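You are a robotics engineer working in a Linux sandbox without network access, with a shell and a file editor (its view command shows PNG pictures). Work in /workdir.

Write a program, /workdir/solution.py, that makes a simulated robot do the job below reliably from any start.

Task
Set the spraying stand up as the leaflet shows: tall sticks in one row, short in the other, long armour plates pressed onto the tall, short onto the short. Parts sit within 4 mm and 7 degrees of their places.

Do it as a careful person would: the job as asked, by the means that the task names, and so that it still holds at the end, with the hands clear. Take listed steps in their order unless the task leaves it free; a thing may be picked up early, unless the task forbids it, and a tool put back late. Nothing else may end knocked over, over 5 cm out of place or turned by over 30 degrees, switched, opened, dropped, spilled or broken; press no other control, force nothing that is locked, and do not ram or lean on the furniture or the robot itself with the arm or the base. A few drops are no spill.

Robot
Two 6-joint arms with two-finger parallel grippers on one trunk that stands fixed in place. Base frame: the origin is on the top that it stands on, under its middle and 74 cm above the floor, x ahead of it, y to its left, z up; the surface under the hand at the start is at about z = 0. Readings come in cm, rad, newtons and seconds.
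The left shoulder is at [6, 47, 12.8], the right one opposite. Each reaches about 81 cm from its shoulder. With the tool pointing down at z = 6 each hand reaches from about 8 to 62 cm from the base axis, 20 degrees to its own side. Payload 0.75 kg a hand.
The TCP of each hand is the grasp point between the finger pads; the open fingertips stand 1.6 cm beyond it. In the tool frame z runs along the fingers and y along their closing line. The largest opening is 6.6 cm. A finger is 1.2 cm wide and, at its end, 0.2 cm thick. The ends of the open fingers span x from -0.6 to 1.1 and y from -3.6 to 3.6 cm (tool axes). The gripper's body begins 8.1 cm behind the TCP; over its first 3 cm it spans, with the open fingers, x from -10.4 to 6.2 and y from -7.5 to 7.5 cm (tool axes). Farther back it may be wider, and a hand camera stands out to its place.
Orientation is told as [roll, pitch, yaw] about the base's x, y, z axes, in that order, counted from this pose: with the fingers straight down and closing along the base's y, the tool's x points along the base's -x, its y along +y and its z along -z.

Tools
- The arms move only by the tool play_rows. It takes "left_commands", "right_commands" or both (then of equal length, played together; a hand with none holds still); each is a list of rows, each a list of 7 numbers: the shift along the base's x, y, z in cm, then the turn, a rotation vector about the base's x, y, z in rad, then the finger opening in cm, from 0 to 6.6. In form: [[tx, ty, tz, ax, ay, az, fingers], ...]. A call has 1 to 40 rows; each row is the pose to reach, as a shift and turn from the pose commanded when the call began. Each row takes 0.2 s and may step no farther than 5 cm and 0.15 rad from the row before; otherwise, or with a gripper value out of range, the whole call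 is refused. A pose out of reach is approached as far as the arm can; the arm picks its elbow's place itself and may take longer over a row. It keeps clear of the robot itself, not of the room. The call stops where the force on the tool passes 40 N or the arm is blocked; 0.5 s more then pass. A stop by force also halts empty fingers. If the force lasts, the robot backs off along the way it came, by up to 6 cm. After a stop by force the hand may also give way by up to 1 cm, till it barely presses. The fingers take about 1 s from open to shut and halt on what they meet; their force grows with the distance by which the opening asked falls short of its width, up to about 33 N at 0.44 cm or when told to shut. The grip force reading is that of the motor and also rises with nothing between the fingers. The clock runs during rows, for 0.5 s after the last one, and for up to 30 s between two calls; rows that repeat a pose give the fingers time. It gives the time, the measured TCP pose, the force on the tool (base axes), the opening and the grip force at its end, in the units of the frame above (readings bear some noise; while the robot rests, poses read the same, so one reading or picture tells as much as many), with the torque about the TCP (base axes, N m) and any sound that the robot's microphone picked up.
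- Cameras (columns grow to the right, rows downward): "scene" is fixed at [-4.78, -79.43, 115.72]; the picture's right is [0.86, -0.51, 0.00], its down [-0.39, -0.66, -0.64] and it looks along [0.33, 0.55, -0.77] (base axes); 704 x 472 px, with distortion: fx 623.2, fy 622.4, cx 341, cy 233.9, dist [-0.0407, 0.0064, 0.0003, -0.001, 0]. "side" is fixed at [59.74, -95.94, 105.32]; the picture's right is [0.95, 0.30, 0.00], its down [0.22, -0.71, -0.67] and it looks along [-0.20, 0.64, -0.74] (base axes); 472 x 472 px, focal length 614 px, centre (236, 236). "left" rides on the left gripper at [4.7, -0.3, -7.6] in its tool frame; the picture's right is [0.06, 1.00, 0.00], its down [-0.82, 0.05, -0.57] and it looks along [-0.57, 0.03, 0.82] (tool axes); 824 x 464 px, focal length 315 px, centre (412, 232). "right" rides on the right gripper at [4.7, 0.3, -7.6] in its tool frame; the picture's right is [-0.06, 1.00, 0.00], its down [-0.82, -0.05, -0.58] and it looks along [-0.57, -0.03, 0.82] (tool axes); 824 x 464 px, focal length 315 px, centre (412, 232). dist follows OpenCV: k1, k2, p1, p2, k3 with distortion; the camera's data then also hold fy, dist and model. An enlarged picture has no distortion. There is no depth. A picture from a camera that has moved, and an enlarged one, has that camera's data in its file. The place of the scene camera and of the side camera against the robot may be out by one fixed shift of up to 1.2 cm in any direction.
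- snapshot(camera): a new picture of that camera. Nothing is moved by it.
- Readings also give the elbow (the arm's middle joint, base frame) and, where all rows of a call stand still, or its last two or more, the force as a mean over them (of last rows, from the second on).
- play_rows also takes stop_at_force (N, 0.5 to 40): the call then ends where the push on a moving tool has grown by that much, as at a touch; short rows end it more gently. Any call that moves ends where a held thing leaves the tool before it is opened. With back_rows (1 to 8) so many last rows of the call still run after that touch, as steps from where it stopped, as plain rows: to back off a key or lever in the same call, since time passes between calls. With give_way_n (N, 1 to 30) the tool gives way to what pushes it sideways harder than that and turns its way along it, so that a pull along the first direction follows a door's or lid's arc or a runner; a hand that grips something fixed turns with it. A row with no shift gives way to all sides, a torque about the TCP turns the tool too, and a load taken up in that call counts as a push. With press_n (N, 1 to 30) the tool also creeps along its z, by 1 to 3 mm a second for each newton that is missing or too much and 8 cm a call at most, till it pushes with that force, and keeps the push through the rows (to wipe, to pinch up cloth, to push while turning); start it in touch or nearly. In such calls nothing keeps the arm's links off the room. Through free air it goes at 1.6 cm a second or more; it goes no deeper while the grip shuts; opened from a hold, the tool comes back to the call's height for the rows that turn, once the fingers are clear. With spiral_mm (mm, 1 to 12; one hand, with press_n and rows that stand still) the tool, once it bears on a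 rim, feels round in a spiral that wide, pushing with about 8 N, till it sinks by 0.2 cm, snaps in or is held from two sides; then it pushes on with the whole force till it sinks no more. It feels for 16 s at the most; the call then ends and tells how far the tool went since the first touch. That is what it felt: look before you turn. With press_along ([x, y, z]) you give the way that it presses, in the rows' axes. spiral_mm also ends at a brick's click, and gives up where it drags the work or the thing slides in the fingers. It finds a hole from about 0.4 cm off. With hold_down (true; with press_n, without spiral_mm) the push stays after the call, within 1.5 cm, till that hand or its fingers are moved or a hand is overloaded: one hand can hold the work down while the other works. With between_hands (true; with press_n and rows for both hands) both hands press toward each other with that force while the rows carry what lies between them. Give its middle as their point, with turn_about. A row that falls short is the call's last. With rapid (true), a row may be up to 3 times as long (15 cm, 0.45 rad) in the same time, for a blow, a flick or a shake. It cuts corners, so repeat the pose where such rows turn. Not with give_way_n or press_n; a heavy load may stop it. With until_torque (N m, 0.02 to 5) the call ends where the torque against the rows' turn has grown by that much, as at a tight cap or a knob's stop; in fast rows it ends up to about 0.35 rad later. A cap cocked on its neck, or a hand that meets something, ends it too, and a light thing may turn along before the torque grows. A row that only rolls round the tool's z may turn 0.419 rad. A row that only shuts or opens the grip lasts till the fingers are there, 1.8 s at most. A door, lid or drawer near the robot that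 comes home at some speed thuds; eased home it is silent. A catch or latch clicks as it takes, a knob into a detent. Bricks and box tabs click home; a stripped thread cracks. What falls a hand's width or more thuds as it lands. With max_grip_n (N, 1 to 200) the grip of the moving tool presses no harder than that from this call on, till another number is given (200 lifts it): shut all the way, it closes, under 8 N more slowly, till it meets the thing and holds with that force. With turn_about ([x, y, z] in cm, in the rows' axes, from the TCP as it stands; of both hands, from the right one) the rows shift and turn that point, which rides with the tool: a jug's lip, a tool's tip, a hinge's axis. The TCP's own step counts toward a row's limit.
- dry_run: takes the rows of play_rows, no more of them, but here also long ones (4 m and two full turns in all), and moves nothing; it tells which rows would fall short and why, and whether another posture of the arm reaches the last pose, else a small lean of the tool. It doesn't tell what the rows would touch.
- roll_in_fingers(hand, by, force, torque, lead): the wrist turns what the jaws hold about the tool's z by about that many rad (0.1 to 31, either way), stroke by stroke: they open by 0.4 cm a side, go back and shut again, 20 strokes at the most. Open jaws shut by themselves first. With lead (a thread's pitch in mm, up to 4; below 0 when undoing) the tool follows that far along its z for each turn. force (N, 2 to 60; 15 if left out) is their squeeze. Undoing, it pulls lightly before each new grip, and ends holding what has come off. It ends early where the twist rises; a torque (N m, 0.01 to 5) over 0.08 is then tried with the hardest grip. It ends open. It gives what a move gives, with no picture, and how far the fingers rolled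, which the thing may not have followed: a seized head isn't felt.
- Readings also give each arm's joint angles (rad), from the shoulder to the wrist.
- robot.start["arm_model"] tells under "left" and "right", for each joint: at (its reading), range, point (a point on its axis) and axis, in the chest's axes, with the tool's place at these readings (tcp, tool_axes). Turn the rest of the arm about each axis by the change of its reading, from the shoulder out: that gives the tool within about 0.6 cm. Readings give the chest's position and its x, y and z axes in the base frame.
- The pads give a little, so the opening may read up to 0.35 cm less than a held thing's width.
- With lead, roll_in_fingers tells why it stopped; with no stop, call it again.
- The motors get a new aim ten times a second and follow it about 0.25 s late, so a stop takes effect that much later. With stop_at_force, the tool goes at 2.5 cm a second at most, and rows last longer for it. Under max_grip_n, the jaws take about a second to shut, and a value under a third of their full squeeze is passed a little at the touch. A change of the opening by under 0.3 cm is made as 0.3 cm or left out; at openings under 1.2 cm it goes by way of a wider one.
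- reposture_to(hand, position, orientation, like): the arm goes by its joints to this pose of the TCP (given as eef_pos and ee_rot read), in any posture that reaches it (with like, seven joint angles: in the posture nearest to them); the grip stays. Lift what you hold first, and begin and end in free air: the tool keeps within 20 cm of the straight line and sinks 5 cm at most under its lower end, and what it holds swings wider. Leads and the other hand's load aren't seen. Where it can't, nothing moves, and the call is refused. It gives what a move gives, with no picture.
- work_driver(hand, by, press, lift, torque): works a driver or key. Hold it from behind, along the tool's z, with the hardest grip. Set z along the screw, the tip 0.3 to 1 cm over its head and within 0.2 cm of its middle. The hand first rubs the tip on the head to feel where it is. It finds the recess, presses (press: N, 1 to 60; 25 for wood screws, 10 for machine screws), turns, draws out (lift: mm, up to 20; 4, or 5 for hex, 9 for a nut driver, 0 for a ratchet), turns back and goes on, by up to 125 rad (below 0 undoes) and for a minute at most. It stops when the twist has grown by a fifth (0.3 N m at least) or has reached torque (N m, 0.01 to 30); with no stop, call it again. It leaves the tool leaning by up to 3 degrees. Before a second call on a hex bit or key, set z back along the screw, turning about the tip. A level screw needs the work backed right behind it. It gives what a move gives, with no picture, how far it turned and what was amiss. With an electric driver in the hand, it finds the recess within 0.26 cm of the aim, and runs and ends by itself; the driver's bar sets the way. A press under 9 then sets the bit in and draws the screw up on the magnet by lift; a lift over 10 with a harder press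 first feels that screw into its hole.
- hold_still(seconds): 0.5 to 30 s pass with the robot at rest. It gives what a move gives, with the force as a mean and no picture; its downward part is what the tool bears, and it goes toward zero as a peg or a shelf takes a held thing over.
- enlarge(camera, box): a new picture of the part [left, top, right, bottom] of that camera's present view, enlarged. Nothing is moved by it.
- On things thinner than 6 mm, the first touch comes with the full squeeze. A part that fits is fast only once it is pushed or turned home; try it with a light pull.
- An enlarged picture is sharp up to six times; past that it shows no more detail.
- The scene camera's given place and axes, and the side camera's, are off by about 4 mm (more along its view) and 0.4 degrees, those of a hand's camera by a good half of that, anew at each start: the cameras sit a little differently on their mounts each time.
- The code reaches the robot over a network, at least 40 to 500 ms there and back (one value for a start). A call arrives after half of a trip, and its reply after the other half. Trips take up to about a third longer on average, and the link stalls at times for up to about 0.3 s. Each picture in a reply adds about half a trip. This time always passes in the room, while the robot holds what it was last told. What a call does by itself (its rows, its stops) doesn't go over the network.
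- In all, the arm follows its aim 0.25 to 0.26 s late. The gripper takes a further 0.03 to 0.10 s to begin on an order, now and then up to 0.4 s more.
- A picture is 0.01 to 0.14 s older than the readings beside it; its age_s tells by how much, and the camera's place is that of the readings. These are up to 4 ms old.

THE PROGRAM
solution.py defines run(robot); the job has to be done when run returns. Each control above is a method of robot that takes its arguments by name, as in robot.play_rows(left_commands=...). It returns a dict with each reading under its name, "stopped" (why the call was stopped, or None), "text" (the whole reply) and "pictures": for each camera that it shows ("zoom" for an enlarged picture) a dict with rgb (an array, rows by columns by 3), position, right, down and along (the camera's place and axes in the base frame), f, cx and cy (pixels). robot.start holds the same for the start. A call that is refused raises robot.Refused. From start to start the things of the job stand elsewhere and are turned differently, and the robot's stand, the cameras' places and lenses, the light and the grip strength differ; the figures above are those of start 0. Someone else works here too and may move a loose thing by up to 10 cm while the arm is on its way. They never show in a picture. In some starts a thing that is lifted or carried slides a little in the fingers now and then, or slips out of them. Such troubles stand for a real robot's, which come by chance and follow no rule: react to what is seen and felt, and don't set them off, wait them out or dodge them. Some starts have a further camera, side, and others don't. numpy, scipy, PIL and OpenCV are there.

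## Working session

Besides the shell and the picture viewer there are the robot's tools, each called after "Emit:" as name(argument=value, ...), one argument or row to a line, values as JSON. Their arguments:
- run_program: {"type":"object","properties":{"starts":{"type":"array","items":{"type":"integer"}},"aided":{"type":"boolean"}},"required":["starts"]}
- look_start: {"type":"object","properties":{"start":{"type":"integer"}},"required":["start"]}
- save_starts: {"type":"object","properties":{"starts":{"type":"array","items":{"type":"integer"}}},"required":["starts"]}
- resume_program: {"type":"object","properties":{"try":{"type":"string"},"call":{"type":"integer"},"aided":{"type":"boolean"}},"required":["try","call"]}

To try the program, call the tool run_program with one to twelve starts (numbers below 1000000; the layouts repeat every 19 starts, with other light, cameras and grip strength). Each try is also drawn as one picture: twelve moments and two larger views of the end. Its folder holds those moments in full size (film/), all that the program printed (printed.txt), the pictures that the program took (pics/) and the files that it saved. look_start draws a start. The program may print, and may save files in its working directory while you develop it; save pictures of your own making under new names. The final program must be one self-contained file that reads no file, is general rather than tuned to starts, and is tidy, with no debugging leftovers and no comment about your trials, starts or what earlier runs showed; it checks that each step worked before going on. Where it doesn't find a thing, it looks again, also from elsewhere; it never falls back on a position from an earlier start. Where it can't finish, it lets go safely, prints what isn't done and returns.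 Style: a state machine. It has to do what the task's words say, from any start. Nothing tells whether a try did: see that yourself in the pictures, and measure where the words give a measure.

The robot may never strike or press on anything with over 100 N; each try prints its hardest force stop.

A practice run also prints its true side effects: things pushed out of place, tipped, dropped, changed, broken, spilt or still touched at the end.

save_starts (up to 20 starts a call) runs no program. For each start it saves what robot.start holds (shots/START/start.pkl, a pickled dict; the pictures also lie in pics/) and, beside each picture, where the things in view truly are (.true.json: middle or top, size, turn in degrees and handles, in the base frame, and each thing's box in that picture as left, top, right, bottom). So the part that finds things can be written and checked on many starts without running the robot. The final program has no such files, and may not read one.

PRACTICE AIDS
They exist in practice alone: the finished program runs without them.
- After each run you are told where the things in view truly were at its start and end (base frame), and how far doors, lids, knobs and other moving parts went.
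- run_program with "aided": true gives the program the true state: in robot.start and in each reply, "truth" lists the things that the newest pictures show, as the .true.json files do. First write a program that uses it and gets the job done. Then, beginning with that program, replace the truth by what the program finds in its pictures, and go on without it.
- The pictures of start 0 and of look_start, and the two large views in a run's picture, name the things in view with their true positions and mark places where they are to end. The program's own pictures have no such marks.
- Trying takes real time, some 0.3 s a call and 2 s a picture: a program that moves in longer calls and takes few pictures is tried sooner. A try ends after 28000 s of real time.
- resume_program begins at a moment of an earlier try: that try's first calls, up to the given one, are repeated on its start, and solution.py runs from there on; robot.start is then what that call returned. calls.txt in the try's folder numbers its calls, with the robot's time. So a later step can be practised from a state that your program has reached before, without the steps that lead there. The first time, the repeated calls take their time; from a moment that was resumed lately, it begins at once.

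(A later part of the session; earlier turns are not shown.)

```bash
cd /workdir; cp -r src src_047; for s in 19 26 33; do echo "=== $s"; sed -n '/NEEDED/,$p' runs/047_start$s/trace.txt | cut -c1-200 | head -90; done
```

```text
=== 19
## NEEDED [(array([15.7 ,  0.46,  0.6 ]), 90)]
CHOOSE>SHOVE call 276-276 look 76 t None cpu 7.0 
## Could not push a lying stick to where the hand has room: the tall stick does not show where it was
SHOVE>RECOVER call 276-279 look 77 t None cpu 0.4 
RECOVER>CHOOSE call 279-281 look 78 t None cpu 1.4 
CHOOSE>SEARCH call 281-281 look 78 t None cpu 0.0 
SEARCH>CHOOSE call 281-283 look 79 t None cpu 1.6 [0, 0, 0, 0]
CHOOSE>SHOVE call 283-283 look 79 t None cpu 5.5 
SHOVE>CHOOSE call 283-291 look 81 t None cpu 2.2 
CHOOSE>SHOVE call 291-291 look 81 t None cpu 6.7 
SHOVE>CHOOSE call 291-303 look 83 t None cpu 1.4 
CHOOSE>SEARCH call 303-303 look 83 t None cpu 0.0 
SEARCH>CHOOSE call 303-306 look 84 t None cpu 1.2 [0, 0, 0, 0]
CHOOSE>SHOVE call 306-306 look 84 t None cpu 5.4 
SHOVE>CHOOSE call 306-316 look 86 t None cpu 1.2 
CHOOSE>SHOVE call 316-316 look 86 t None cpu 8.1 
SHOVE>CHOOSE call 316-324 look 88 t None cpu 0.8 
CHOOSE>SEARCH call 324-324 look 88 t None cpu 0.0 
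SEARCH>CHOOSE call 324-327 look 89 t None cpu 1.1 [1, 0, 0, 0]
CHOOSE>SEARCH call 327-327 look 89 t None cpu 0.0 
SEARCH>CHOOSE call 327-329 look 90 t None cpu 1.2 [1, 0, 0, 0]
CHOOSE>SEARCH call 329-329 look 90 t None cpu 0.0 
SEARCH>CHOOSE call 329-331 look 91 t None cpu 1.2 [1, 0, 0, 0]
CHOOSE>SEARCH call 331-331 look 91 t None cpu 0.0 
SEARCH>CHOOSE call 331-334 look 92 t None cpu 4.2 [1, 0, 0, 0]
CHOOSE>SEARCH call 334-334 look 92 t None cpu 0.0 
SEARCH>CHOOSE call 334-336 look 93 t None cpu 0.6 [1, 0, 0, 0]
CHOOSE>SEARCH call 336-336 look 93 t None cpu 0.0 
SEARCH>CHOOSE call 336-338 look 94 t None cpu 2.9 [1, 0, 0, 0]
CHOOSE>SEARCH call 338-338 look 94 t None cpu 0.0 
SEARCH>CHOOSE call 338-340 look 95 t None cpu 0.9 [1, 0, 0, 0]
CHOOSE>SEARCH call 340-340 look 95 t None cpu 0.0 
SEARCH>CHOOSE call 340-342 look 96 t None cpu 1.7 [1, 0, 0, 0]
CHOOSE>SEARCH call 342-342 look 96 t None cpu 0.0 
SEARCH>CHOOSE call 342-344 look 97 t None cpu 4.3 [1, 0, 0, 0]
CHOOSE>SEARCH call 344-344 look 97 t None cpu 0.0 
SEARCH>CHOOSE call 344-346 look 98 t None cpu 3.0 [1, 0, 0, 0]
CHOOSE>SEARCH call 346-346 look 98 t None cpu 0.0 
SEARCH>CHOOSE call 346-348 look 99 t None cpu 3.3 [1, 0, 0, 0]
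CHOOSE>SEARCH call 348-348 look 99 t None cpu 0.0 
SEARCH>CHOOSE call 348-350 look 100 t None cpu 3.1 [1, 0, 0, 0]
CHOOSE>SEARCH call 350-350 look 100 t None cpu 0.0 
SEARCH>CHOOSE call 350-352 look 101 t None cpu 2.8 [1, 0, 0, 0]
CHOOSE>SEARCH call 352-352 look 101 t None cpu 0.0 
SEARCH>CHOOSE call 352-354 look 102 t None cpu 3.0 [1, 0, 0, 0]
## Could not decide which part goes where next: no tall stick is in sight and in reach
CHOOSE>RECOVER call 354-354 look 102 t None cpu 0.0 
RECOVER>CHOOSE call 354-356 look 103 t None cpu 3.9 
CHOOSE>SEARCH call 356-356 look 103 t None cpu 0.0 
SEARCH>CHOOSE call 356-358 look 104 t None cpu 0.8 [1, 0, 0, 0]
CHOOSE>SEARCH call 358-358 look 104 t None cpu 0.0 
SEARCH>CHOOSE call 358-360 look 105 t None cpu 3.4 [1, 0, 0, 0]
CHOOSE>SEARCH call 360-360 look 105 t None cpu 0.0 
SEARCH>CHOOSE call 360-364 look 106 t None cpu 3.1 [1, 0, 0, 0]
CHOOSE>SEARCH call 364-364 look 106 t None cpu 0.0 
SEARCH>CHOOSE call 364-367 look 107 t None cpu 1.2 [1, 0, 0, 0]
CHOOSE>SEARCH call 367-367 look 107 t None cpu 0.0 
SEARCH>CHOOSE call 367-369 look 108 t None cpu 2.8 [1, 0, 0, 0]
CHOOSE>SEARCH call 369-369 look 108 t None cpu 0.0 
SEARCH>CHOOSE call 369-372 look 109 t None cpu 1.1 [1, 0, 0, 0]
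CHOOSE>SEARCH call 372-372 look 109 t None cpu 0.0 
SEARCH>CHOOSE call 372-374 look 110 t None cpu 2.3 [1, 0, 0, 0]
CHOOSE>SEARCH call 374-374 look 110 t None cpu 0.0 
SEARCH>CHOOSE call 374-378 look 111 t None cpu 0.8 [1, 0, 0, 0]
CHOOSE>SEARCH call 378-378 look 111 t None cpu 0.0 
SEARCH>CHOOSE call 378-380 look 112 t None cpu 4.3 [1, 0, 0, 0]
CHOOSE>SEARCH call 380-380 look 112 t None cpu 0.0 
SEARCH>CHOOSE call 380-383 look 113 t None cpu 1.4 [1, 0, 0, 0]
CHOOSE>SEARCH call 383-383 look 113 t None cpu 0.0 
SEARCH>CHOOSE call 383-385 look 114 t None cpu 2.7 [1, 0, 0, 0]
CHOOSE>SEARCH call 385-385 look 114 t None cpu 0.0 
SEARCH>CHOOSE call 385-388 look 115 t None cpu 1.7 [1, 0, 0, 0]
CHOOSE>SEARCH call 388-388 look 115 t None cpu 0.0 
SEARCH>CHOOSE call 388-390 look 116 t None cpu 3.3 [1, 0, 0, 0]
CHOOSE>SEARCH call 390-390 look 116 t None cpu 0.0 
SEARCH>CHOOSE call 390-392 look 117 t None cpu 2.1 [1, 0, 0, 0]
## Could not decide which part goes where next: no tall stick is in sight and in reach
CHOOSE>RECOVER call 392-392 look 117 t None cpu 0.0 
RECOVER>CHOOSE call 392-394 look 118 t None cpu 1.8 
CHOOSE>SEARCH call 394-394 look 118 t None cpu 0.0 
SEARCH>CHOOSE call 394-396 look 119 t None cpu 2.9 [1, 0, 0, 0]
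CHOOSE>SEARCH call 396-396 look 119 t None cpu 0.0 
SEARCH>CHOOSE call 396-399 look 120 t None cpu 3.7 [0, 0, 0, 0]
CHOOSE>APPROACH call 399-399 look 120 t None cpu 1.7 left tall stick [53.61 -4.19  0.6 ] z[ 0.15 -0.99  0.  ] w1.2 -> [ 28.04 -14.57   1.4 ] cost 38.8 z[ 0.15 -0.48 -0.86]
APPROACH>CHOOSE call 399-402 look 121 t None cpu 0.6 
## Could not decide which part goes where next: no tall stick is in sight and in reach
CHOOSE>RECOVER call 402-402 look 121 t None cpu 5.4 
RECOVER>CHOOSE call 402-404 look 122 t None cpu 0.7 
CHOOSE>SEARCH call 404-404 look 122 t None cpu 0.0 
SEARCH>CHOOSE call 404-406 look 123 t None cpu 2.0 [1, 0, 0, 0]
=== 26
## NEEDED [(array([16.2, -4.1,  0.6]), 90)]
CHOOSE>SEARCH call 121-121 look 39 t None cpu 0.0 
SEARCH>CHOOSE call 121-123 look 40 t None cpu 1.7 [0, 1, 0, 0]
CHOOSE>SEARCH call 123-123 look 40 t None cpu 0.0 
SEARCH>CHOOSE call 123-125 look 41 t None cpu 2.6 [0, 1, 0, 0]
CHOOSE>SEARCH call 125-125 look 41 t None cpu 0.0 
SEARCH>CHOOSE call 125-128 look 42 t None cpu 0.4 [0, 1, 0, 0]
CHOOSE>SEARCH call 128-128 look 42 t None cpu 0.0 
SEARCH>CHOOSE call 128-131 look 43 t None cpu 0.7 [0, 1, 0, 0]
CHOOSE>SEARCH call 131-131 look 43 t None cpu 0.0 
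SEARCH>CHOOSE call 131-133 look 44 t None cpu 1.2 [0, 1, 0, 0]
CHOOSE>SEARCH call 133-133 look 44 t None cpu 0.0 
SEARCH>CHOOSE call 133-135 look 45 t None cpu 1.8 [0, 0, 0, 0]
CHOOSE>SHOVE call 135-135 look 45 t None cpu 7.0 
SHOVE>CHOOSE call 135-144 look 47 t None cpu 1.4 
CHOOSE>SHOVE call 144-144 look 47 t None cpu 8.1 
SHOVE>CHOOSE call 144-151 look 49 t None cpu 0.9 
CHOOSE>SHOVE call 151-151 look 49 t None cpu 7.4 
SHOVE>CHOOSE call 151-162 look 51 t None cpu 1.4 
CHOOSE>SEARCH call 162-162 look 51 t None cpu 0.0 
SEARCH>CHOOSE call 162-164 look 52 t None cpu 1.3 [1, 0, 0, 0]
CHOOSE>SEARCH call 164-164 look 52 t None cpu 0.0 
SEARCH>CHOOSE call 164-167 look 53 t None cpu 0.9 [1, 0, 0, 0]
CHOOSE>SEARCH call 167-167 look 53 t None cpu 0.0 
SEARCH>CHOOSE call 167-169 look 54 t None cpu 1.5 [1, 0, 0, 0]
CHOOSE>SEARCH call 169-169 look 54 t None cpu 0.0 
SEARCH>CHOOSE call 169-172 look 55 t None cpu 1.1 [1, 0, 0, 0]
CHOOSE>SEARCH call 172-172 look 55 t None cpu 0.0 
SEARCH>CHOOSE call 172-175 look 56 t None cpu 1.8 [1, 0, 0, 0]
CHOOSE>SEARCH call 175-175 look 56 t None cpu 0.0 
SEARCH>CHOOSE call 175-177 look 57 t None cpu 0.9 [1, 0, 0, 0]
CHOOSE>SEARCH call 177-177 look 57 t None cpu 0.0 
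SEARCH>CHOOSE call 177-179 look 58 t None cpu 3.3 [1, 0, 0, 0]
CHOOSE>SEARCH call 179-179 look 58 t None cpu 0.0 
SEARCH>CHOOSE call 179-181 look 59 t None cpu 1.1 [1, 0, 0, 0]
CHOOSE>SEARCH call 181-181 look 59 t None cpu 0.0 
SEARCH>CHOOSE call 181-183 look 60 t None cpu 2.4 [1, 0, 0, 0]
CHOOSE>SEARCH call 183-183 look 60 t None cpu 0.0 
SEARCH>CHOOSE call 183-185 look 61 t None cpu 1.4 [1, 0, 0, 0]
CHOOSE>SEARCH call 185-185 look 61 t None cpu 0.0 
SEARCH>CHOOSE call 185-187 look 62 t None cpu 0.9 [0, 0, 0, 0]
CHOOSE>SHOVE call 187-187 look 62 t None cpu 7.7 
SHOVE>CHOOSE call 187-196 look 64 t None cpu 1.6 
CHOOSE>SEARCH call 196-196 look 64 t None cpu 0.0 
SEARCH>CHOOSE call 196-198 look 65 t None cpu 1.6 [1, 0, 0, 0]
CHOOSE>SEARCH call 198-198 look 65 t None cpu 0.0 
SEARCH>CHOOSE call 198-200 look 66 t None cpu 1.4 [1, 0, 0, 0]
CHOOSE>SEARCH call 200-200 look 66 t None cpu 0.0 
SEARCH>CHOOSE call 200-203 look 67 t None cpu 1.6 [1, 0, 0, 0]
CHOOSE>SEARCH call 203-203 look 67 t None cpu 0.0 
SEARCH>CHOOSE call 203-206 look 68 t None cpu 2.5 [1, 0, 0, 0]
CHOOSE>SEARCH call 206-206 look 68 t None cpu 0.0 
SEARCH>CHOOSE call 206-208 look 69 t None cpu 1.4 [1, 0, 0, 0]
CHOOSE>SEARCH call 208-208 look 69 t None cpu 0.0 
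SEARCH>CHOOSE call 208-210 look 70 t None cpu 1.3 [1, 0, 0, 0]
CHOOSE>SEARCH call 210-210 look 70 t None cpu 0.0 
SEARCH>CHOOSE call 210-212 look 71 t None cpu 2.2 [1, 0, 0, 0]
CHOOSE>SEARCH call 212-212 look 71 t None cpu 0.0 
SEARCH>CHOOSE call 212-215 look 72 t None cpu 3.1 [1, 0, 0, 0]
CHOOSE>SEARCH call 215-215 look 72 t None cpu 0.0 
SEARCH>CHOOSE call 215-218 look 73 t None cpu 1.8 [1, 0, 0, 0]
CHOOSE>SEARCH call 218-218 look 73 t None cpu 0.0 
SEARCH>CHOOSE call 218-220 look 74 t None cpu 1.3 [1, 0, 0, 0]
CHOOSE>SEARCH call 220-220 look 74 t None cpu 0.0 
SEARCH>CHOOSE call 220-222 look 75 t None cpu 1.2 [1, 0, 0, 0]
CHOOSE>SEARCH call 222-222 look 75 t None cpu 0.0 
SEARCH>CHOOSE call 222-225 look 76 t None cpu 2.7 [1, 0, 0, 0]
CHOOSE>SEARCH call 225-225 look 76 t None cpu 0.0 
SEARCH>CHOOSE call 225-228 look 77 t None cpu 1.3 [1, 0, 0, 0]
CHOOSE>SEARCH call 228-228 look 77 t None cpu 0.0 
SEARCH>CHOOSE call 228-230 look 78 t None cpu 2.3 [1, 0, 0, 0]
## Could not decide which part goes where next: no tall stick is in sight and in reach
CHOOSE>RECOVER call 230-230 look 78 t None cpu 0.0 
RECOVER>CHOOSE call 230-232 look 79 t None cpu 0.5 
CHOOSE>SEARCH call 232-232 look 79 t None cpu 0.0 
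SEARCH>CHOOSE call 232-234 look 80 t None cpu 1.1 [1, 0, 0, 0]
CHOOSE>SEARCH call 234-234 look 80 t None cpu 0.0 
SEARCH>CHOOSE call 234-236 look 81 t None cpu 3.1 [1, 0, 0, 0]
CHOOSE>SEARCH call 236-236 look 81 t None cpu 0.0 
SEARCH>CHOOSE call 236-240 look 82 t None cpu 4.5 [1, 0, 0, 0]
CHOOSE>SEARCH call 240-240 look 82 t None cpu 0.0 
SEARCH>CHOOSE call 240-242 look 83 t None cpu 0.6 [1, 0, 0, 0]
CHOOSE>SEARCH call 242-242 look 83 t None cpu 0.0 
SEARCH>CHOOSE call 242-244 look 84 t None cpu 2.0 [1, 0, 0, 0]
CHOOSE>SEARCH call 244-244 look 84 t None cpu 0.0 
SEARCH>CHOOSE call 244-246 look 85 t None cpu 2.1 [1, 0, 0, 0]
CHOOSE>SEARCH call 246-246 look 85 t None cpu 0.0 
SEARCH>CHOOSE call 246-249 look 86 t None cpu 1.9 [1, 0, 0, 0]
CHOOSE>SEARCH call 249-249 look 86 t None cpu 0.0 
SEARCH>CHOOSE call 249-251 look 87 t None cpu 2.5 [1, 0, 0, 0]
=== 33
## NEEDED [(array([16.38,  2.24,  0.6 ]), 90)]
CHOOSE>SHOVE call 125-125 look 38 t None cpu 10.0 
SHOVE>CHOOSE call 125-136 look 40 t None cpu 1.6 
CHOOSE>SHOVE call 136-136 look 40 t None cpu 4.8 
SHOVE>CHOOSE call 136-145 look 42 t None cpu 1.0 
## Could not decide which part goes where next: no tall stick is in sight and in reach
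CHOOSE>RECOVER call 145-145 look 42 t None cpu 6.8 
RECOVER>CHOOSE call 145-148 look 43 t None cpu 0.8 
## Could not decide which part goes where next: no tall stick is in sight and in reach
CHOOSE>RECOVER call 148-148 look 43 t None cpu 6.1 
RECOVER>CHOOSE call 148-150 look 44 t None cpu 1.0 
## Could not decide which part goes where next: no tall stick is in sight and in reach
CHOOSE>RECOVER call 150-150 look 44 t None cpu 6.7 
RECOVER>CHOOSE call 150-152 look 45 t None cpu 0.7 
## Could not decide which part goes where next: no tall stick is in sight and in reach
CHOOSE>RECOVER call 152-152 look 45 t None cpu 6.6 
## Not done: tall stick 1, long plate 1, long plate 2, long plate 3, long plate 4, short stick 1, short stick 2, short stick 3, short stick 4, short plate 1, short plate 2, short plate 3, short plate 
FINISH>FINISH call 152-153 look 45 t 366.2 cpu 0.0 
```

```bash
cd /workdir; cat src/70_plan.py
```

```text
# ----------------------------------------------------------------- planning

BACK_OFF, LIFT = 5.0, 3.2
MARGINS, MARGIN_COSTS = (0.75, 0.4, 0.25), (0.0, 0.5, 2.0)


def corridor(tools):
    """Round each grasp: the poses that the open hand passes, then those of the laden one."""
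    return np.array([tools, backed(tools, BACK_OFF / 2), backed(tools, BACK_OFF),
                     shifted(tools, LIFT / 2 * EZ), shifted(tools, LIFT * EZ)])


def cheapest_climb(costs):
    """The cells of a grid on the cheapest way from the middle of its first layer to anywhere in its last one."""
    cells = np.arange(costs.size).reshape(costs.shape)
    pairs = np.hstack([[np.delete(cells, end, axis).ravel() for end in (0, -1)] for axis in range(costs.ndim)])
    graph = coo_matrix((costs.ravel()[pairs].sum(0), pairs), shape=(costs.size, costs.size))
    totals, previous = dijkstra(graph, directed=False, indices=cells[0].size // 2, return_predecessors=True)
    way = [cells[-1].flat[totals[cells[-1]].argmin()]]
    while previous[way[0]] >= 0:
        way.insert(0, previous[way[0]])
    return way


class Room:
    """The free space round one arm."""

    def __init__(self, world, arm, without=None):
        self.arm = arm
        grounds = world.grounds()
        table, (mat, half) = grounds[:2]
        self.floor = Solids([table, (mat, np.add(half, (0.25, 0.25, 0)))])
        self.things = Solids(grounds[2:] + world.fixtures() + world.part_boxes(without))
        self.parts, self.guards = Solids(world.part_boxes(without)), Solids(world.guards())

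    def gaps(self, q, balls):
        """For each posture, how far these balls of the hand keep from the floor and from all else."""
        tools, joints = self.arm.bones(q)
        elbow, wrist = joints[..., 1:2, :], joints[..., 2:, :]
        centres, as_read = (balls[:, :3] @ T[..., :3, :3].swapaxes(-1, -2) + T[..., None, :3, 3]
                            for T in (tools, self.arm.kin.forward(q)))
        forearm = wrist + np.array([[0.2], [0.4], [0.6]]) * (elbow - wrist)
        jutting = (balls[:, 3] > 1) & (np.hypot(balls[:, 0], balls[:, 1]) > 4)
        own = np.linalg.norm(centres[..., jutting, None, :] - forearm[..., None, :, :], axis=-1).min(-1)
        own = np.minimum((own - balls[jutting, 3] - 2.5).min(-1),
                         (self.guards.distance(as_read) - balls[:, 3]).min(-1) + 0.7)
        others = np.minimum((self.things.distance(centres) - balls[:, 3]).min(-1),
                            self.things.distance(forearm).min(-1) - 3.5)
        return (self.floor.distance(centres) - balls[:, 3]).min(-1), np.minimum(others, own)

    def strain(self, tools, widths):
        """What it costs the arm to take these grasps, as if nothing stood in the way; inf where it can't."""
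        tilt = np.arccos(np.clip(-tools[..., 2, 2], -1, 1))
        use = tilt < 63 * DEG
        cost = np.full(use.shape, np.inf)
        if use.any():
            tips = np.vstack([finger_corners(0, side, FINGER[:1]) for side in (-1, 1)])
            spread = np.broadcast_to(widths, use.shape)[use, None, None] / 2 + MARGINS[1]
            tips = tips + spread * np.outer(np.repeat([-1, 1], 4), EY)
            tips = tips @ tools[use][:, :3, :3].swapaxes(1, 2) + tools[use][:, None, :3, 3]
            use[use] = self.floor.distance(tips).min(-1) > 0.06
        if use.any():
            q = self.arm.joints_for(corridor(tools[use])[::2])
            comfort = self.arm.kin.comfort(q).min(0)
            total = (1.5 * ramp(comfort, 0.35, 0.0) ** 2 + 0.15 * np.abs(q[0, :, 3]) + 0.1 * np.abs(q[0, :, 5])
                     + 2.5 * ramp(tilt[use], 22 * DEG, 63 * DEG) ** 2)
            cost[use] = np.where(comfort > 0.03, total, np.inf)
        return cost

    def crowding(self, tools, width):
        """What the things near the hand add to the cost of these grasps, and how far to open for each."""
        def gap(q, opening):
            floor, others = self.gaps(q, hand_balls(opening))
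            return np.minimum(np.where(floor > 0.03, 8 * floor, -1), others).min(0)

        q = self.arm.joints_for(corridor(tools))
        openings = np.minimum(width + 2 * np.array(MARGINS), WIDE_OPEN)
        gaps = np.minimum([gap(q[:3], opening) for opening in openings], gap(q[3:], width))
        costs = 2.5 * ramp(gaps, 1.4, 0.2) ** 2 + 24 * ramp(gaps, 0.25, -0.35) + np.c_[list(MARGIN_COSTS)]
        costs[~(gaps > -0.35)] = np.inf
        return costs.min(0), openings[costs.argmin(0)]

    def obscurity(self, tools, point):
        """From 0 to 1, how nearly other parts hide this point from the hand's camera while both come down."""
        line = point + np.linspace(0.25, 0.9, 12)[:, None, None] * ((tools @ self.arm.eye)[:, :3, 3] - point)
        return ramp(self.parts.distance(np.vstack([line + lift * EZ for lift in (0.8, 2.0)])).min(0), 0.6, 0.1)

    def opening_for(self, tool, width):
        """How far to open for this one grasp; None if it can't be taken."""
        if np.isfinite(self.strain(tool[None], width)[0]):
            costs, openings = self.crowding(tool[None], width)
            if np.isfinite(costs[0]):
                return openings[0]
        return None

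    def way_up(self, hold, rise):
        """Tool poses that lift a held part so far or, where other parts hem it in, thread it out past them."""
        tool, own, heights = self.arm.tool, hold.kind.balls, np.arange(0.75, 13, 0.5)
        column = apply(tool @ hold.T, own[:, :3]) + heights[:, None, None] * EZ
        rise = np.max(heights[(self.parts.distance(column) - own[:, 3]).min(1) < 0.8] + 1, initial=rise)

        def gaps(shifts):
            q = self.arm.joints_for([shifted(tool, shift) for shift in shifts])
            return np.where(self.arm.kin.comfort(q) > 0, self.gaps(q, hold.balls())[1], -1.0)

        straight = gaps(np.outer(heights[heights < rise + 1.5], EZ))
        if straight.min() > 0.2 and straight[-1] > 1:
            return [shifted(tool, rise * EZ)]
        grid = np.moveaxis(np.mgrid[0.75:rise + 0.5:0.5, -5:5.1:0.5, -5:5.1:0.5][[1, 2, 0]], 0, -1)
        costs = np.array([0.15 + np.exp(-6 * gaps(layer.reshape(-1, 3))) for layer in grid]).reshape(grid.shape[:3])
        costs[-1] = 0.15 + 20 * (costs[-1] - 0.15)
        shifts = grid.reshape(-1, 3)[cheapest_climb(costs)][::-2][::-1]
        bends = np.flatnonzero(np.diff(shifts, 2, axis=0).any(1)) + 1
        return [shifted(tool, shift) for shift in shifts[[0, *bends, -1]]]

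    def _leeway(self, waypoints, balls):
        """By how much a path keeps the distance that is asked of it, and its least distance."""
        pieces = [np.linspace(a, b, int(np.abs(b - a).max() / 0.015) + 2) for a, b in zip(waypoints, waypoints[1:])]
        q = np.vstack(pieces)
        floor, others = self.gaps(q, balls)
        gaps = np.minimum(floor, others)
        way = 8 * np.r_[0, np.cumsum(np.abs(np.diff(q, axis=0)).max(1))]
        asked = np.minimum(np.minimum(gaps[0] + way, gaps[-1] + way[-1] - way) - 0.25, 2.0)
        return (gaps - asked).min(), gaps.min() - min(gaps[0], gaps[-1], 0.8)

    def _detours(self, start, goal):
        """Joint waypoints between two postures: the plainest first, then some at random."""
        kin, random = self.arm.kin, np.random.default_rng(0)
        up = np.eye(6)[1] * kin.signs[1]
        lifts = sorted(itertools.product((0, 0.12, 0.25, 0.45), repeat=2), key=sum)
        drawn_in = kin.inverse(pose(kin.shoulder + (30, 0, 14), tool_rotation(0, 15 * DEG)))
        ends = [np.r_[q[0], drawn_in[1:5], q[5]] for q in (start, goal)]
        yield from ([start + a * up, goal + b * up] for a, b in lifts)
        yield from ([start + a * up, *ends, goal + b * up] for a, b in lifts)
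        for _ in range(300):
            shares = np.sort(random.uniform(-0.3, 1.3, (2, 6)).clip(0, 1), 0)
            vias = start + shares * (goal - start) + random.normal(0, 0.15, (2, 6)) + random.uniform(0, 0.4) * up
            if kin.comfort(vias).min() > 0.03:
                yield [start + random.uniform(0, 0.15) * up, *vias, goal + random.uniform(0, 0.15) * up]

    def path(self, goal, balls):
        """Joint waypoints from where the arm is to the posture goal, or None."""
        start, best = self.arm.q, (-np.inf, None)
        if self.arm.kin.comfort(goal) < 0:
            return None
        for count, detour in enumerate(self._detours(start, goal)):
            waypoints = [start, *detour, goal]
            leeway, least = self._leeway(waypoints, balls)
            if least > -0.3 and leeway > best[0]:
                best = leeway, [b for a, b in zip(waypoints, waypoints[1:]) if np.any(a != b)] or [goal]
            if best[0] >= -0.01 * max(count - 30, 0):
                break
        return best[1]


class Reach:
    """What it costs each arm to hold a part with each grasp in one place; crowding is added when asked for."""
    UNCHECKED = 0.1

    def __init__(self, rooms, kind, place, grasps, settling=(0,)):
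        self.rooms, self.place, self.grasps = rooms, place, grasps
        self.base = apply(place.T, kind.hull[:, 2].min() * EZ)
        poses, extras = [], []
        for roll in settling:
            tipped = place.T @ pose(rotation=rot(EX * roll))
            rise = (np.abs(tipped[2, :3]) - np.abs(place.T[2, :3])) @ kind.half
            poses += list(shifted(tipped, rise * EZ) @ kind.SYMMETRIES)
            extras += [0.8 * (roll != 0)] * len(kind.SYMMETRIES)
        self.poses = np.array(poses)
        self.tools = self.poses[:, None] @ grasps.tools
        self.costs = np.array([room.strain(self.tools, grasps.widths) for room in rooms]) + np.c_[extras]
        if place.in_hole or place.mount:
            self.costs[..., ~grasps.firm] = np.inf
        self.best = self.costs.min(1) + self.UNCHECKED
        self.choices = {}

    def shun(self, part, failed_grasps):
        """Makes a part dearer by its failures, and most of all the grasps like those that failed."""
        self.costs += 1.5 * part.failures
        for arm, tool in failed_grasps:
            cosines = (np.einsum("...ij,ij->...", self.tools[..., :3, :3], tool[:3, :3]) - 1) / 2
            index = [room.arm for room in self.rooms].index(arm)
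            near = ramp(np.linalg.norm(self.tools[..., :3, 3] - tool[:3, 3], axis=-1), 4.0, 2.0)
            self.costs[index] += 4 * near * ramp(np.arccos(cosines.clip(-1, 1)), 40 * DEG, 5 * DEG)
        self.best = self.costs.min(1) + self.UNCHECKED

    def check(self, arm, grasp):
        """Works out the true cost; tells whether it was known before."""
        if (arm, grasp) in self.choices:
            return True
        costs = self.costs[arm, :, grasp]
        order = np.argsort(costs)[:max(1, min(12, np.isfinite(costs).sum()))]
        self.best[arm, grasp], self.choices[arm, grasp] = np.inf, None
        if np.isfinite(costs[order[0]]):
            crowding, openings = self.rooms[arm].crowding(self.tools[order, grasp], self.grasps.widths[grasp])
            if self.place.in_hole or self.place.mount:
                crowding += 1.5 * self.rooms[arm].obscurity(self.tools[order, grasp], self.base)
            k = np.argmin(costs[order] + crowding)
            self.best[arm, grasp] = costs[order[k]] + crowding[k]
            self.choices[arm, grasp] = self.poses[order[k]], openings[k]
        return False


@dataclass
class Leg:
    """One transfer of a part: by which arm and grasp (the tool in the part's axes), and where to."""
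    cost: float
    arm: Arm
    part: Part
    grasp: np.ndarray
    width: float
    opening: float
    place: Place


class Planner:
    """Finds the cheapest way for parts of one kind to their places, by way of resting places if need be."""
    LEG_COST = 2.0

    def __init__(self, world, kind, parts):
        self.world, self.kind, self.arms = world, kind, world.arms
        self.rooms = [Room(world, arm) for arm in self.arms]
        self.sources = []
        for part in parts:
            rooms = [Room(world, arm, part) for arm in self.arms]
            self.sources.append(Reach(rooms, kind, Place(part.T, part=part), kind.grasps))
            self.sources[-1].shun(part, world.failed_grasps)
        self.stages = None

    def _stage(self):
        places = self.world.resting_places(self.kind)
        self.stages = [(Reach(self.rooms, self.kind, place, self.kind.grasps, self.kind.SETTLING),
                        Reach(self.rooms, self.kind, place, self.kind.grasps)) for place in places]

    def _cheapest(self, goals, stages):
        """The cheapest chain of (reach, arm, grasp) by the costs as they are known so far, and its cost."""
        takes, puts = self.sources + [take for _, take in stages], goals + [put for put, _ in stages]
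        take = np.array([reach.best for reach in takes]) + self.kind.grasps.costs + self.LEG_COST
        put = np.array([reach.best for reach in puts])
        to_go = np.r_[np.zeros(len(goals)), np.full(len(stages), np.inf)]
        for _ in range(4):
            held = put + to_go[:, None, None]
            totals = (take + held.min(0)).reshape(len(takes), -1)
            to_go[len(goals):] = totals[len(self.sources):].min(1)
        index = totals[:len(self.sources)].min(1).argmin()
        cost, chain = totals[index].min(), []
        while np.isfinite(cost):
            arm, grasp = np.unravel_index(totals[index].argmin(), put.shape[1:])
            target = held[:, arm, grasp].argmin()
            chain += [(takes[index], arm, grasp), (puts[target], arm, grasp)]
            if target < len(goals):
                break
            index = target - len(goals) + len(self.sources)
        return cost, chain

    def _settled(self, goals, stages):
        while True:
            cost, chain = self._cheapest(goals, stages)
            if all([reach.check(arm, grasp) for reach, arm, grasp in chain]):
                return cost, chain

    def route(self, places, direct=False):
        """The first leg of the cheapest way to any of these places, or None."""
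        if not self.sources or not places:
            return None
        goals = [Reach(self.rooms, self.kind, place, self.kind.grasps) for place in places]
        cost, chain = self._settled(goals, [])
        if cost > 2 * self.LEG_COST + 1 and not direct:
            if self.stages is None:
                self._stage()
            cost, chain = self._settled(goals, [stage for stage in self.stages
                                                if all(np.linalg.norm(stage[0].place.T[:2, 3] - place.T[:2, 3]) > 1
                                                       for place in places if place.mount)])
        if not chain:
            return None
        (source, arm, grasp), (target, _, _) = chain[:2]
        taken, opening = source.choices[arm, grasp]
        part, grasps = source.place.part, self.kind.grasps
        return Leg(cost, self.arms[arm], part, inv(part.T) @ taken @ grasps.tools[grasp],
                   grasps.widths[grasp], opening, target.place)


def find_handle(world, part, place):
    """A leg that takes hold of a part as if it were in this place, or None."""
    grasps = part.kind.grasps
    reach = Reach([Room(world, arm, part) for arm in world.arms], part.kind, place, grasps)
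    reach.shun(part, world.failed_grasps)
    while True:
        arm, grasp = np.unravel_index(np.argmin(reach.best + grasps.costs), reach.best.shape)
        if np.isinf(reach.best[arm, grasp]):
            return None
        if reach.check(arm, grasp):
            taken, opening = reach.choices[arm, grasp]
            return Leg(reach.best[arm, grasp], world.arms[arm], part, inv(place.T) @ taken @ grasps.tools[grasp],
                       grasps.widths[grasp], opening, place)


def find_stroke(room, point, heading, length):
    """How the shut fingers best push so far from about this point: the cost, the arm, its first and last pose."""
    random, arm, balls = np.random.default_rng(0), room.arm, hand_balls(0)
    bounds = {"aside": (-0.45, 0.45), "up": (-0.2, 0.45), "roll": (-0.8, 0.8), "pitch": (-0.8, 0.8), "yaw": (-4, 4)}
    low, high = np.transpose(list(bounds.values()))
    tries = random.uniform(low, high, (900, 5))
    for spread in (0.12, 0.06, 0.03, 0):
        tips, tilts = point + tries[:, :2] @ [np.cross(EZ, heading), EZ], tries[:, 2:4] @ [EX, EY]
        turns = rot(tilts) @ rot(np.outer(tries[:, 4], EZ)) @ tool_rotation(0)
        starts = np.array([pose(tip - R @ TIPS, R) for tip, R in zip(tips, turns)])
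        ends = shifted(starts, length * heading)
        q = arm.joints_for([shifted(starts, way * heading) for way in np.linspace(0, length, 6)]
                           + [backed(T, BACK_OFF * share) for T in (starts, ends) for share in (0.5, 1.0)])
        gaps, use = np.full(len(tries), -9.0), arm.kin.comfort(q).min(0) > 0.05
        if use.any():
            floor, others = room.gaps(q[:, use], balls)
            gaps[use] = np.minimum(0.5 * np.sign(floor) + 5 * floor, others).min(0)
        costs = (3 * ramp(gaps, 1.2, 0.0) ** 2 + 20 * np.maximum(0.25 - gaps, 0) + np.linalg.norm(tilts, axis=1)
                 + np.abs(tries[:, 0]) + 2 * ramp(tries[:, 1], 0, 0.45))
        best = tries[np.argsort(costs)[:15]]
        tries = np.vstack([best, random.normal(np.repeat(best, 14, 0), spread * (high - low)).clip(low, high)])
    k = costs.argmin()
    return costs[k] if gaps[k] > 0.2 else np.inf, arm, starts[k], ends[k]


def find_shove(world, part):
    """The stroke that best brings a lying stick to where it can be taken, or at least away from the stand; or None."""
    kind, axis, best = part.kind, unit(part.T[:3, 2] * [1, 1, 0]), (np.inf, None)
    things = Solids(world.grounds()[2:] + world.part_boxes(part))
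    from_stand = part.centre - world.calibration.stand[:3, 3]
    pushes = [(axis, kind.half[2], 7.0), (axis, kind.half[2], 3.5), (np.cross(EZ, axis), kind.RADIUS, 1.1)]
    for (line, half, length), way in itertools.product(pushes, (-1, 1)):
        heading = way * line
        swept = apply(part.T, kind.balls[:, :3]) + np.linspace(0, length, 8)[:, None, None] * heading
        if things.distance(swept).min() < 0.1:
            continue
        handle = find_handle(world, part, Place(shifted(part.T, length * heading)))
        gain = np.linalg.norm(from_stand + length * heading) - np.linalg.norm(from_stand)
        for arm in world.arms if handle or (gain > 0 and line is axis) else []:
            behind = part.centre - (half + 0.9) * heading
            cost, *stroke = find_stroke(Room(world, arm, part), behind, heading, length + 0.55)
            cost += min(0.3 * handle.cost if handle else np.inf, 8 - 0.4 * gain)
            best = min(best, (cost, stroke), key=lambda option: option[0])
    return best[1]


def find_drops(world, hold):
    """Tool poses, the best first, that bring a part down on a free spot of the mat, however it is held."""
    turns = np.array([pose(rotation=tool_rotation(yaw * DEG, lean * DEG))
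                      for yaw in range(0, 360, 30) for lean in range(-50, 51, 10)])
    balls = hold.balls()
    lowest = (turns[:, 2, :3] @ balls[:, :3].T - balls[:, 3]).min(1)
    middles = turns[:, :3, :3] @ hold.T[:3, 3]
    room, drops = Room(world, hold.arm), []
    for spot in world.free_spots(hold.kind):
        tools = shifted(turns, np.c_[spot[:2] - middles[:, :2], MAT_TOP + 0.15 - lowest])
        costs = room.strain(tools, hold.width) + 3 * (middles[:, 2] - lowest)
        usable = np.flatnonzero(np.isfinite(costs))
        if len(usable):
            costs[usable] += room.crowding(tools[usable], hold.width)[0]
            drops += [(costs[k], tools[k]) for k in np.argsort(costs)[:3] if np.isfinite(costs[k])]
    return [tool for _, tool in sorted(drops, key=lambda drop: drop[0])]


def find_vantage(world, points, weights, at_work, random):
    """The arm and the tool pose from which most of these weighted points show, or None."""
    count, solids, best = 400, world.solids(), (0.0, None)
    targets = points[random.choice(len(points), count, p=weights / weights.sum())]
    tools = np.array([pose(target, tool_rotation(random.uniform(-np.pi, np.pi), random.uniform(-15, 40) * DEG))
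                      for target in targets])
    for arm in world.arms:
        camera = arm.camera_in_tool()
        aims = apply(camera, np.outer(random.uniform(16, 25, count), unit((0, -0.3, 1))))
        poses = shifted(tools, -np.einsum("nij,nj->ni", tools[:, :3, :3], aims))
        q = arm.joints_for(poses)
        use = arm.kin.comfort(q) > 0.1
        poses, q, cameras = poses[use], q[use], poses[use] @ camera
        x, y, z = np.moveaxis((points - cameras[:, None, :3, 3]) @ cameras[:, :3, :3], -1, 0)
        clear_of_fingers = (y < -0.15 * z) | (np.abs(x) < 0.28 * z)
        worth = weights * (np.abs(x) < 1.15 * z) * (np.abs(y) < 0.65 * z) * clear_of_fingers
        worth *= ramp(z, 55, 20) * steepness(cameras[:, None, :3, 3], points) ** 2
        worth *= (1 + 0.3 * (arm is at_work)) / (1 + 0.08 * np.abs(q - arm.q).max(-1, keepdims=True))
        ranking = np.argsort(-worth.sum(1))[:40]
        if len(ranking):
            roomy = np.minimum(*Room(world, arm).gaps(q[ranking], hand_balls(WIDE_OPEN))) > 1.8
            for k in ranking[roomy][:12]:
                eye = cameras[k, :3, 3]
                score = np.sum(worth[k] * (solids.hit(eye, points - eye) > 0.95))
                best = max(best, (score, (arm, poses[k])), key=lambda entry: entry[0])
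    return best[1]
```

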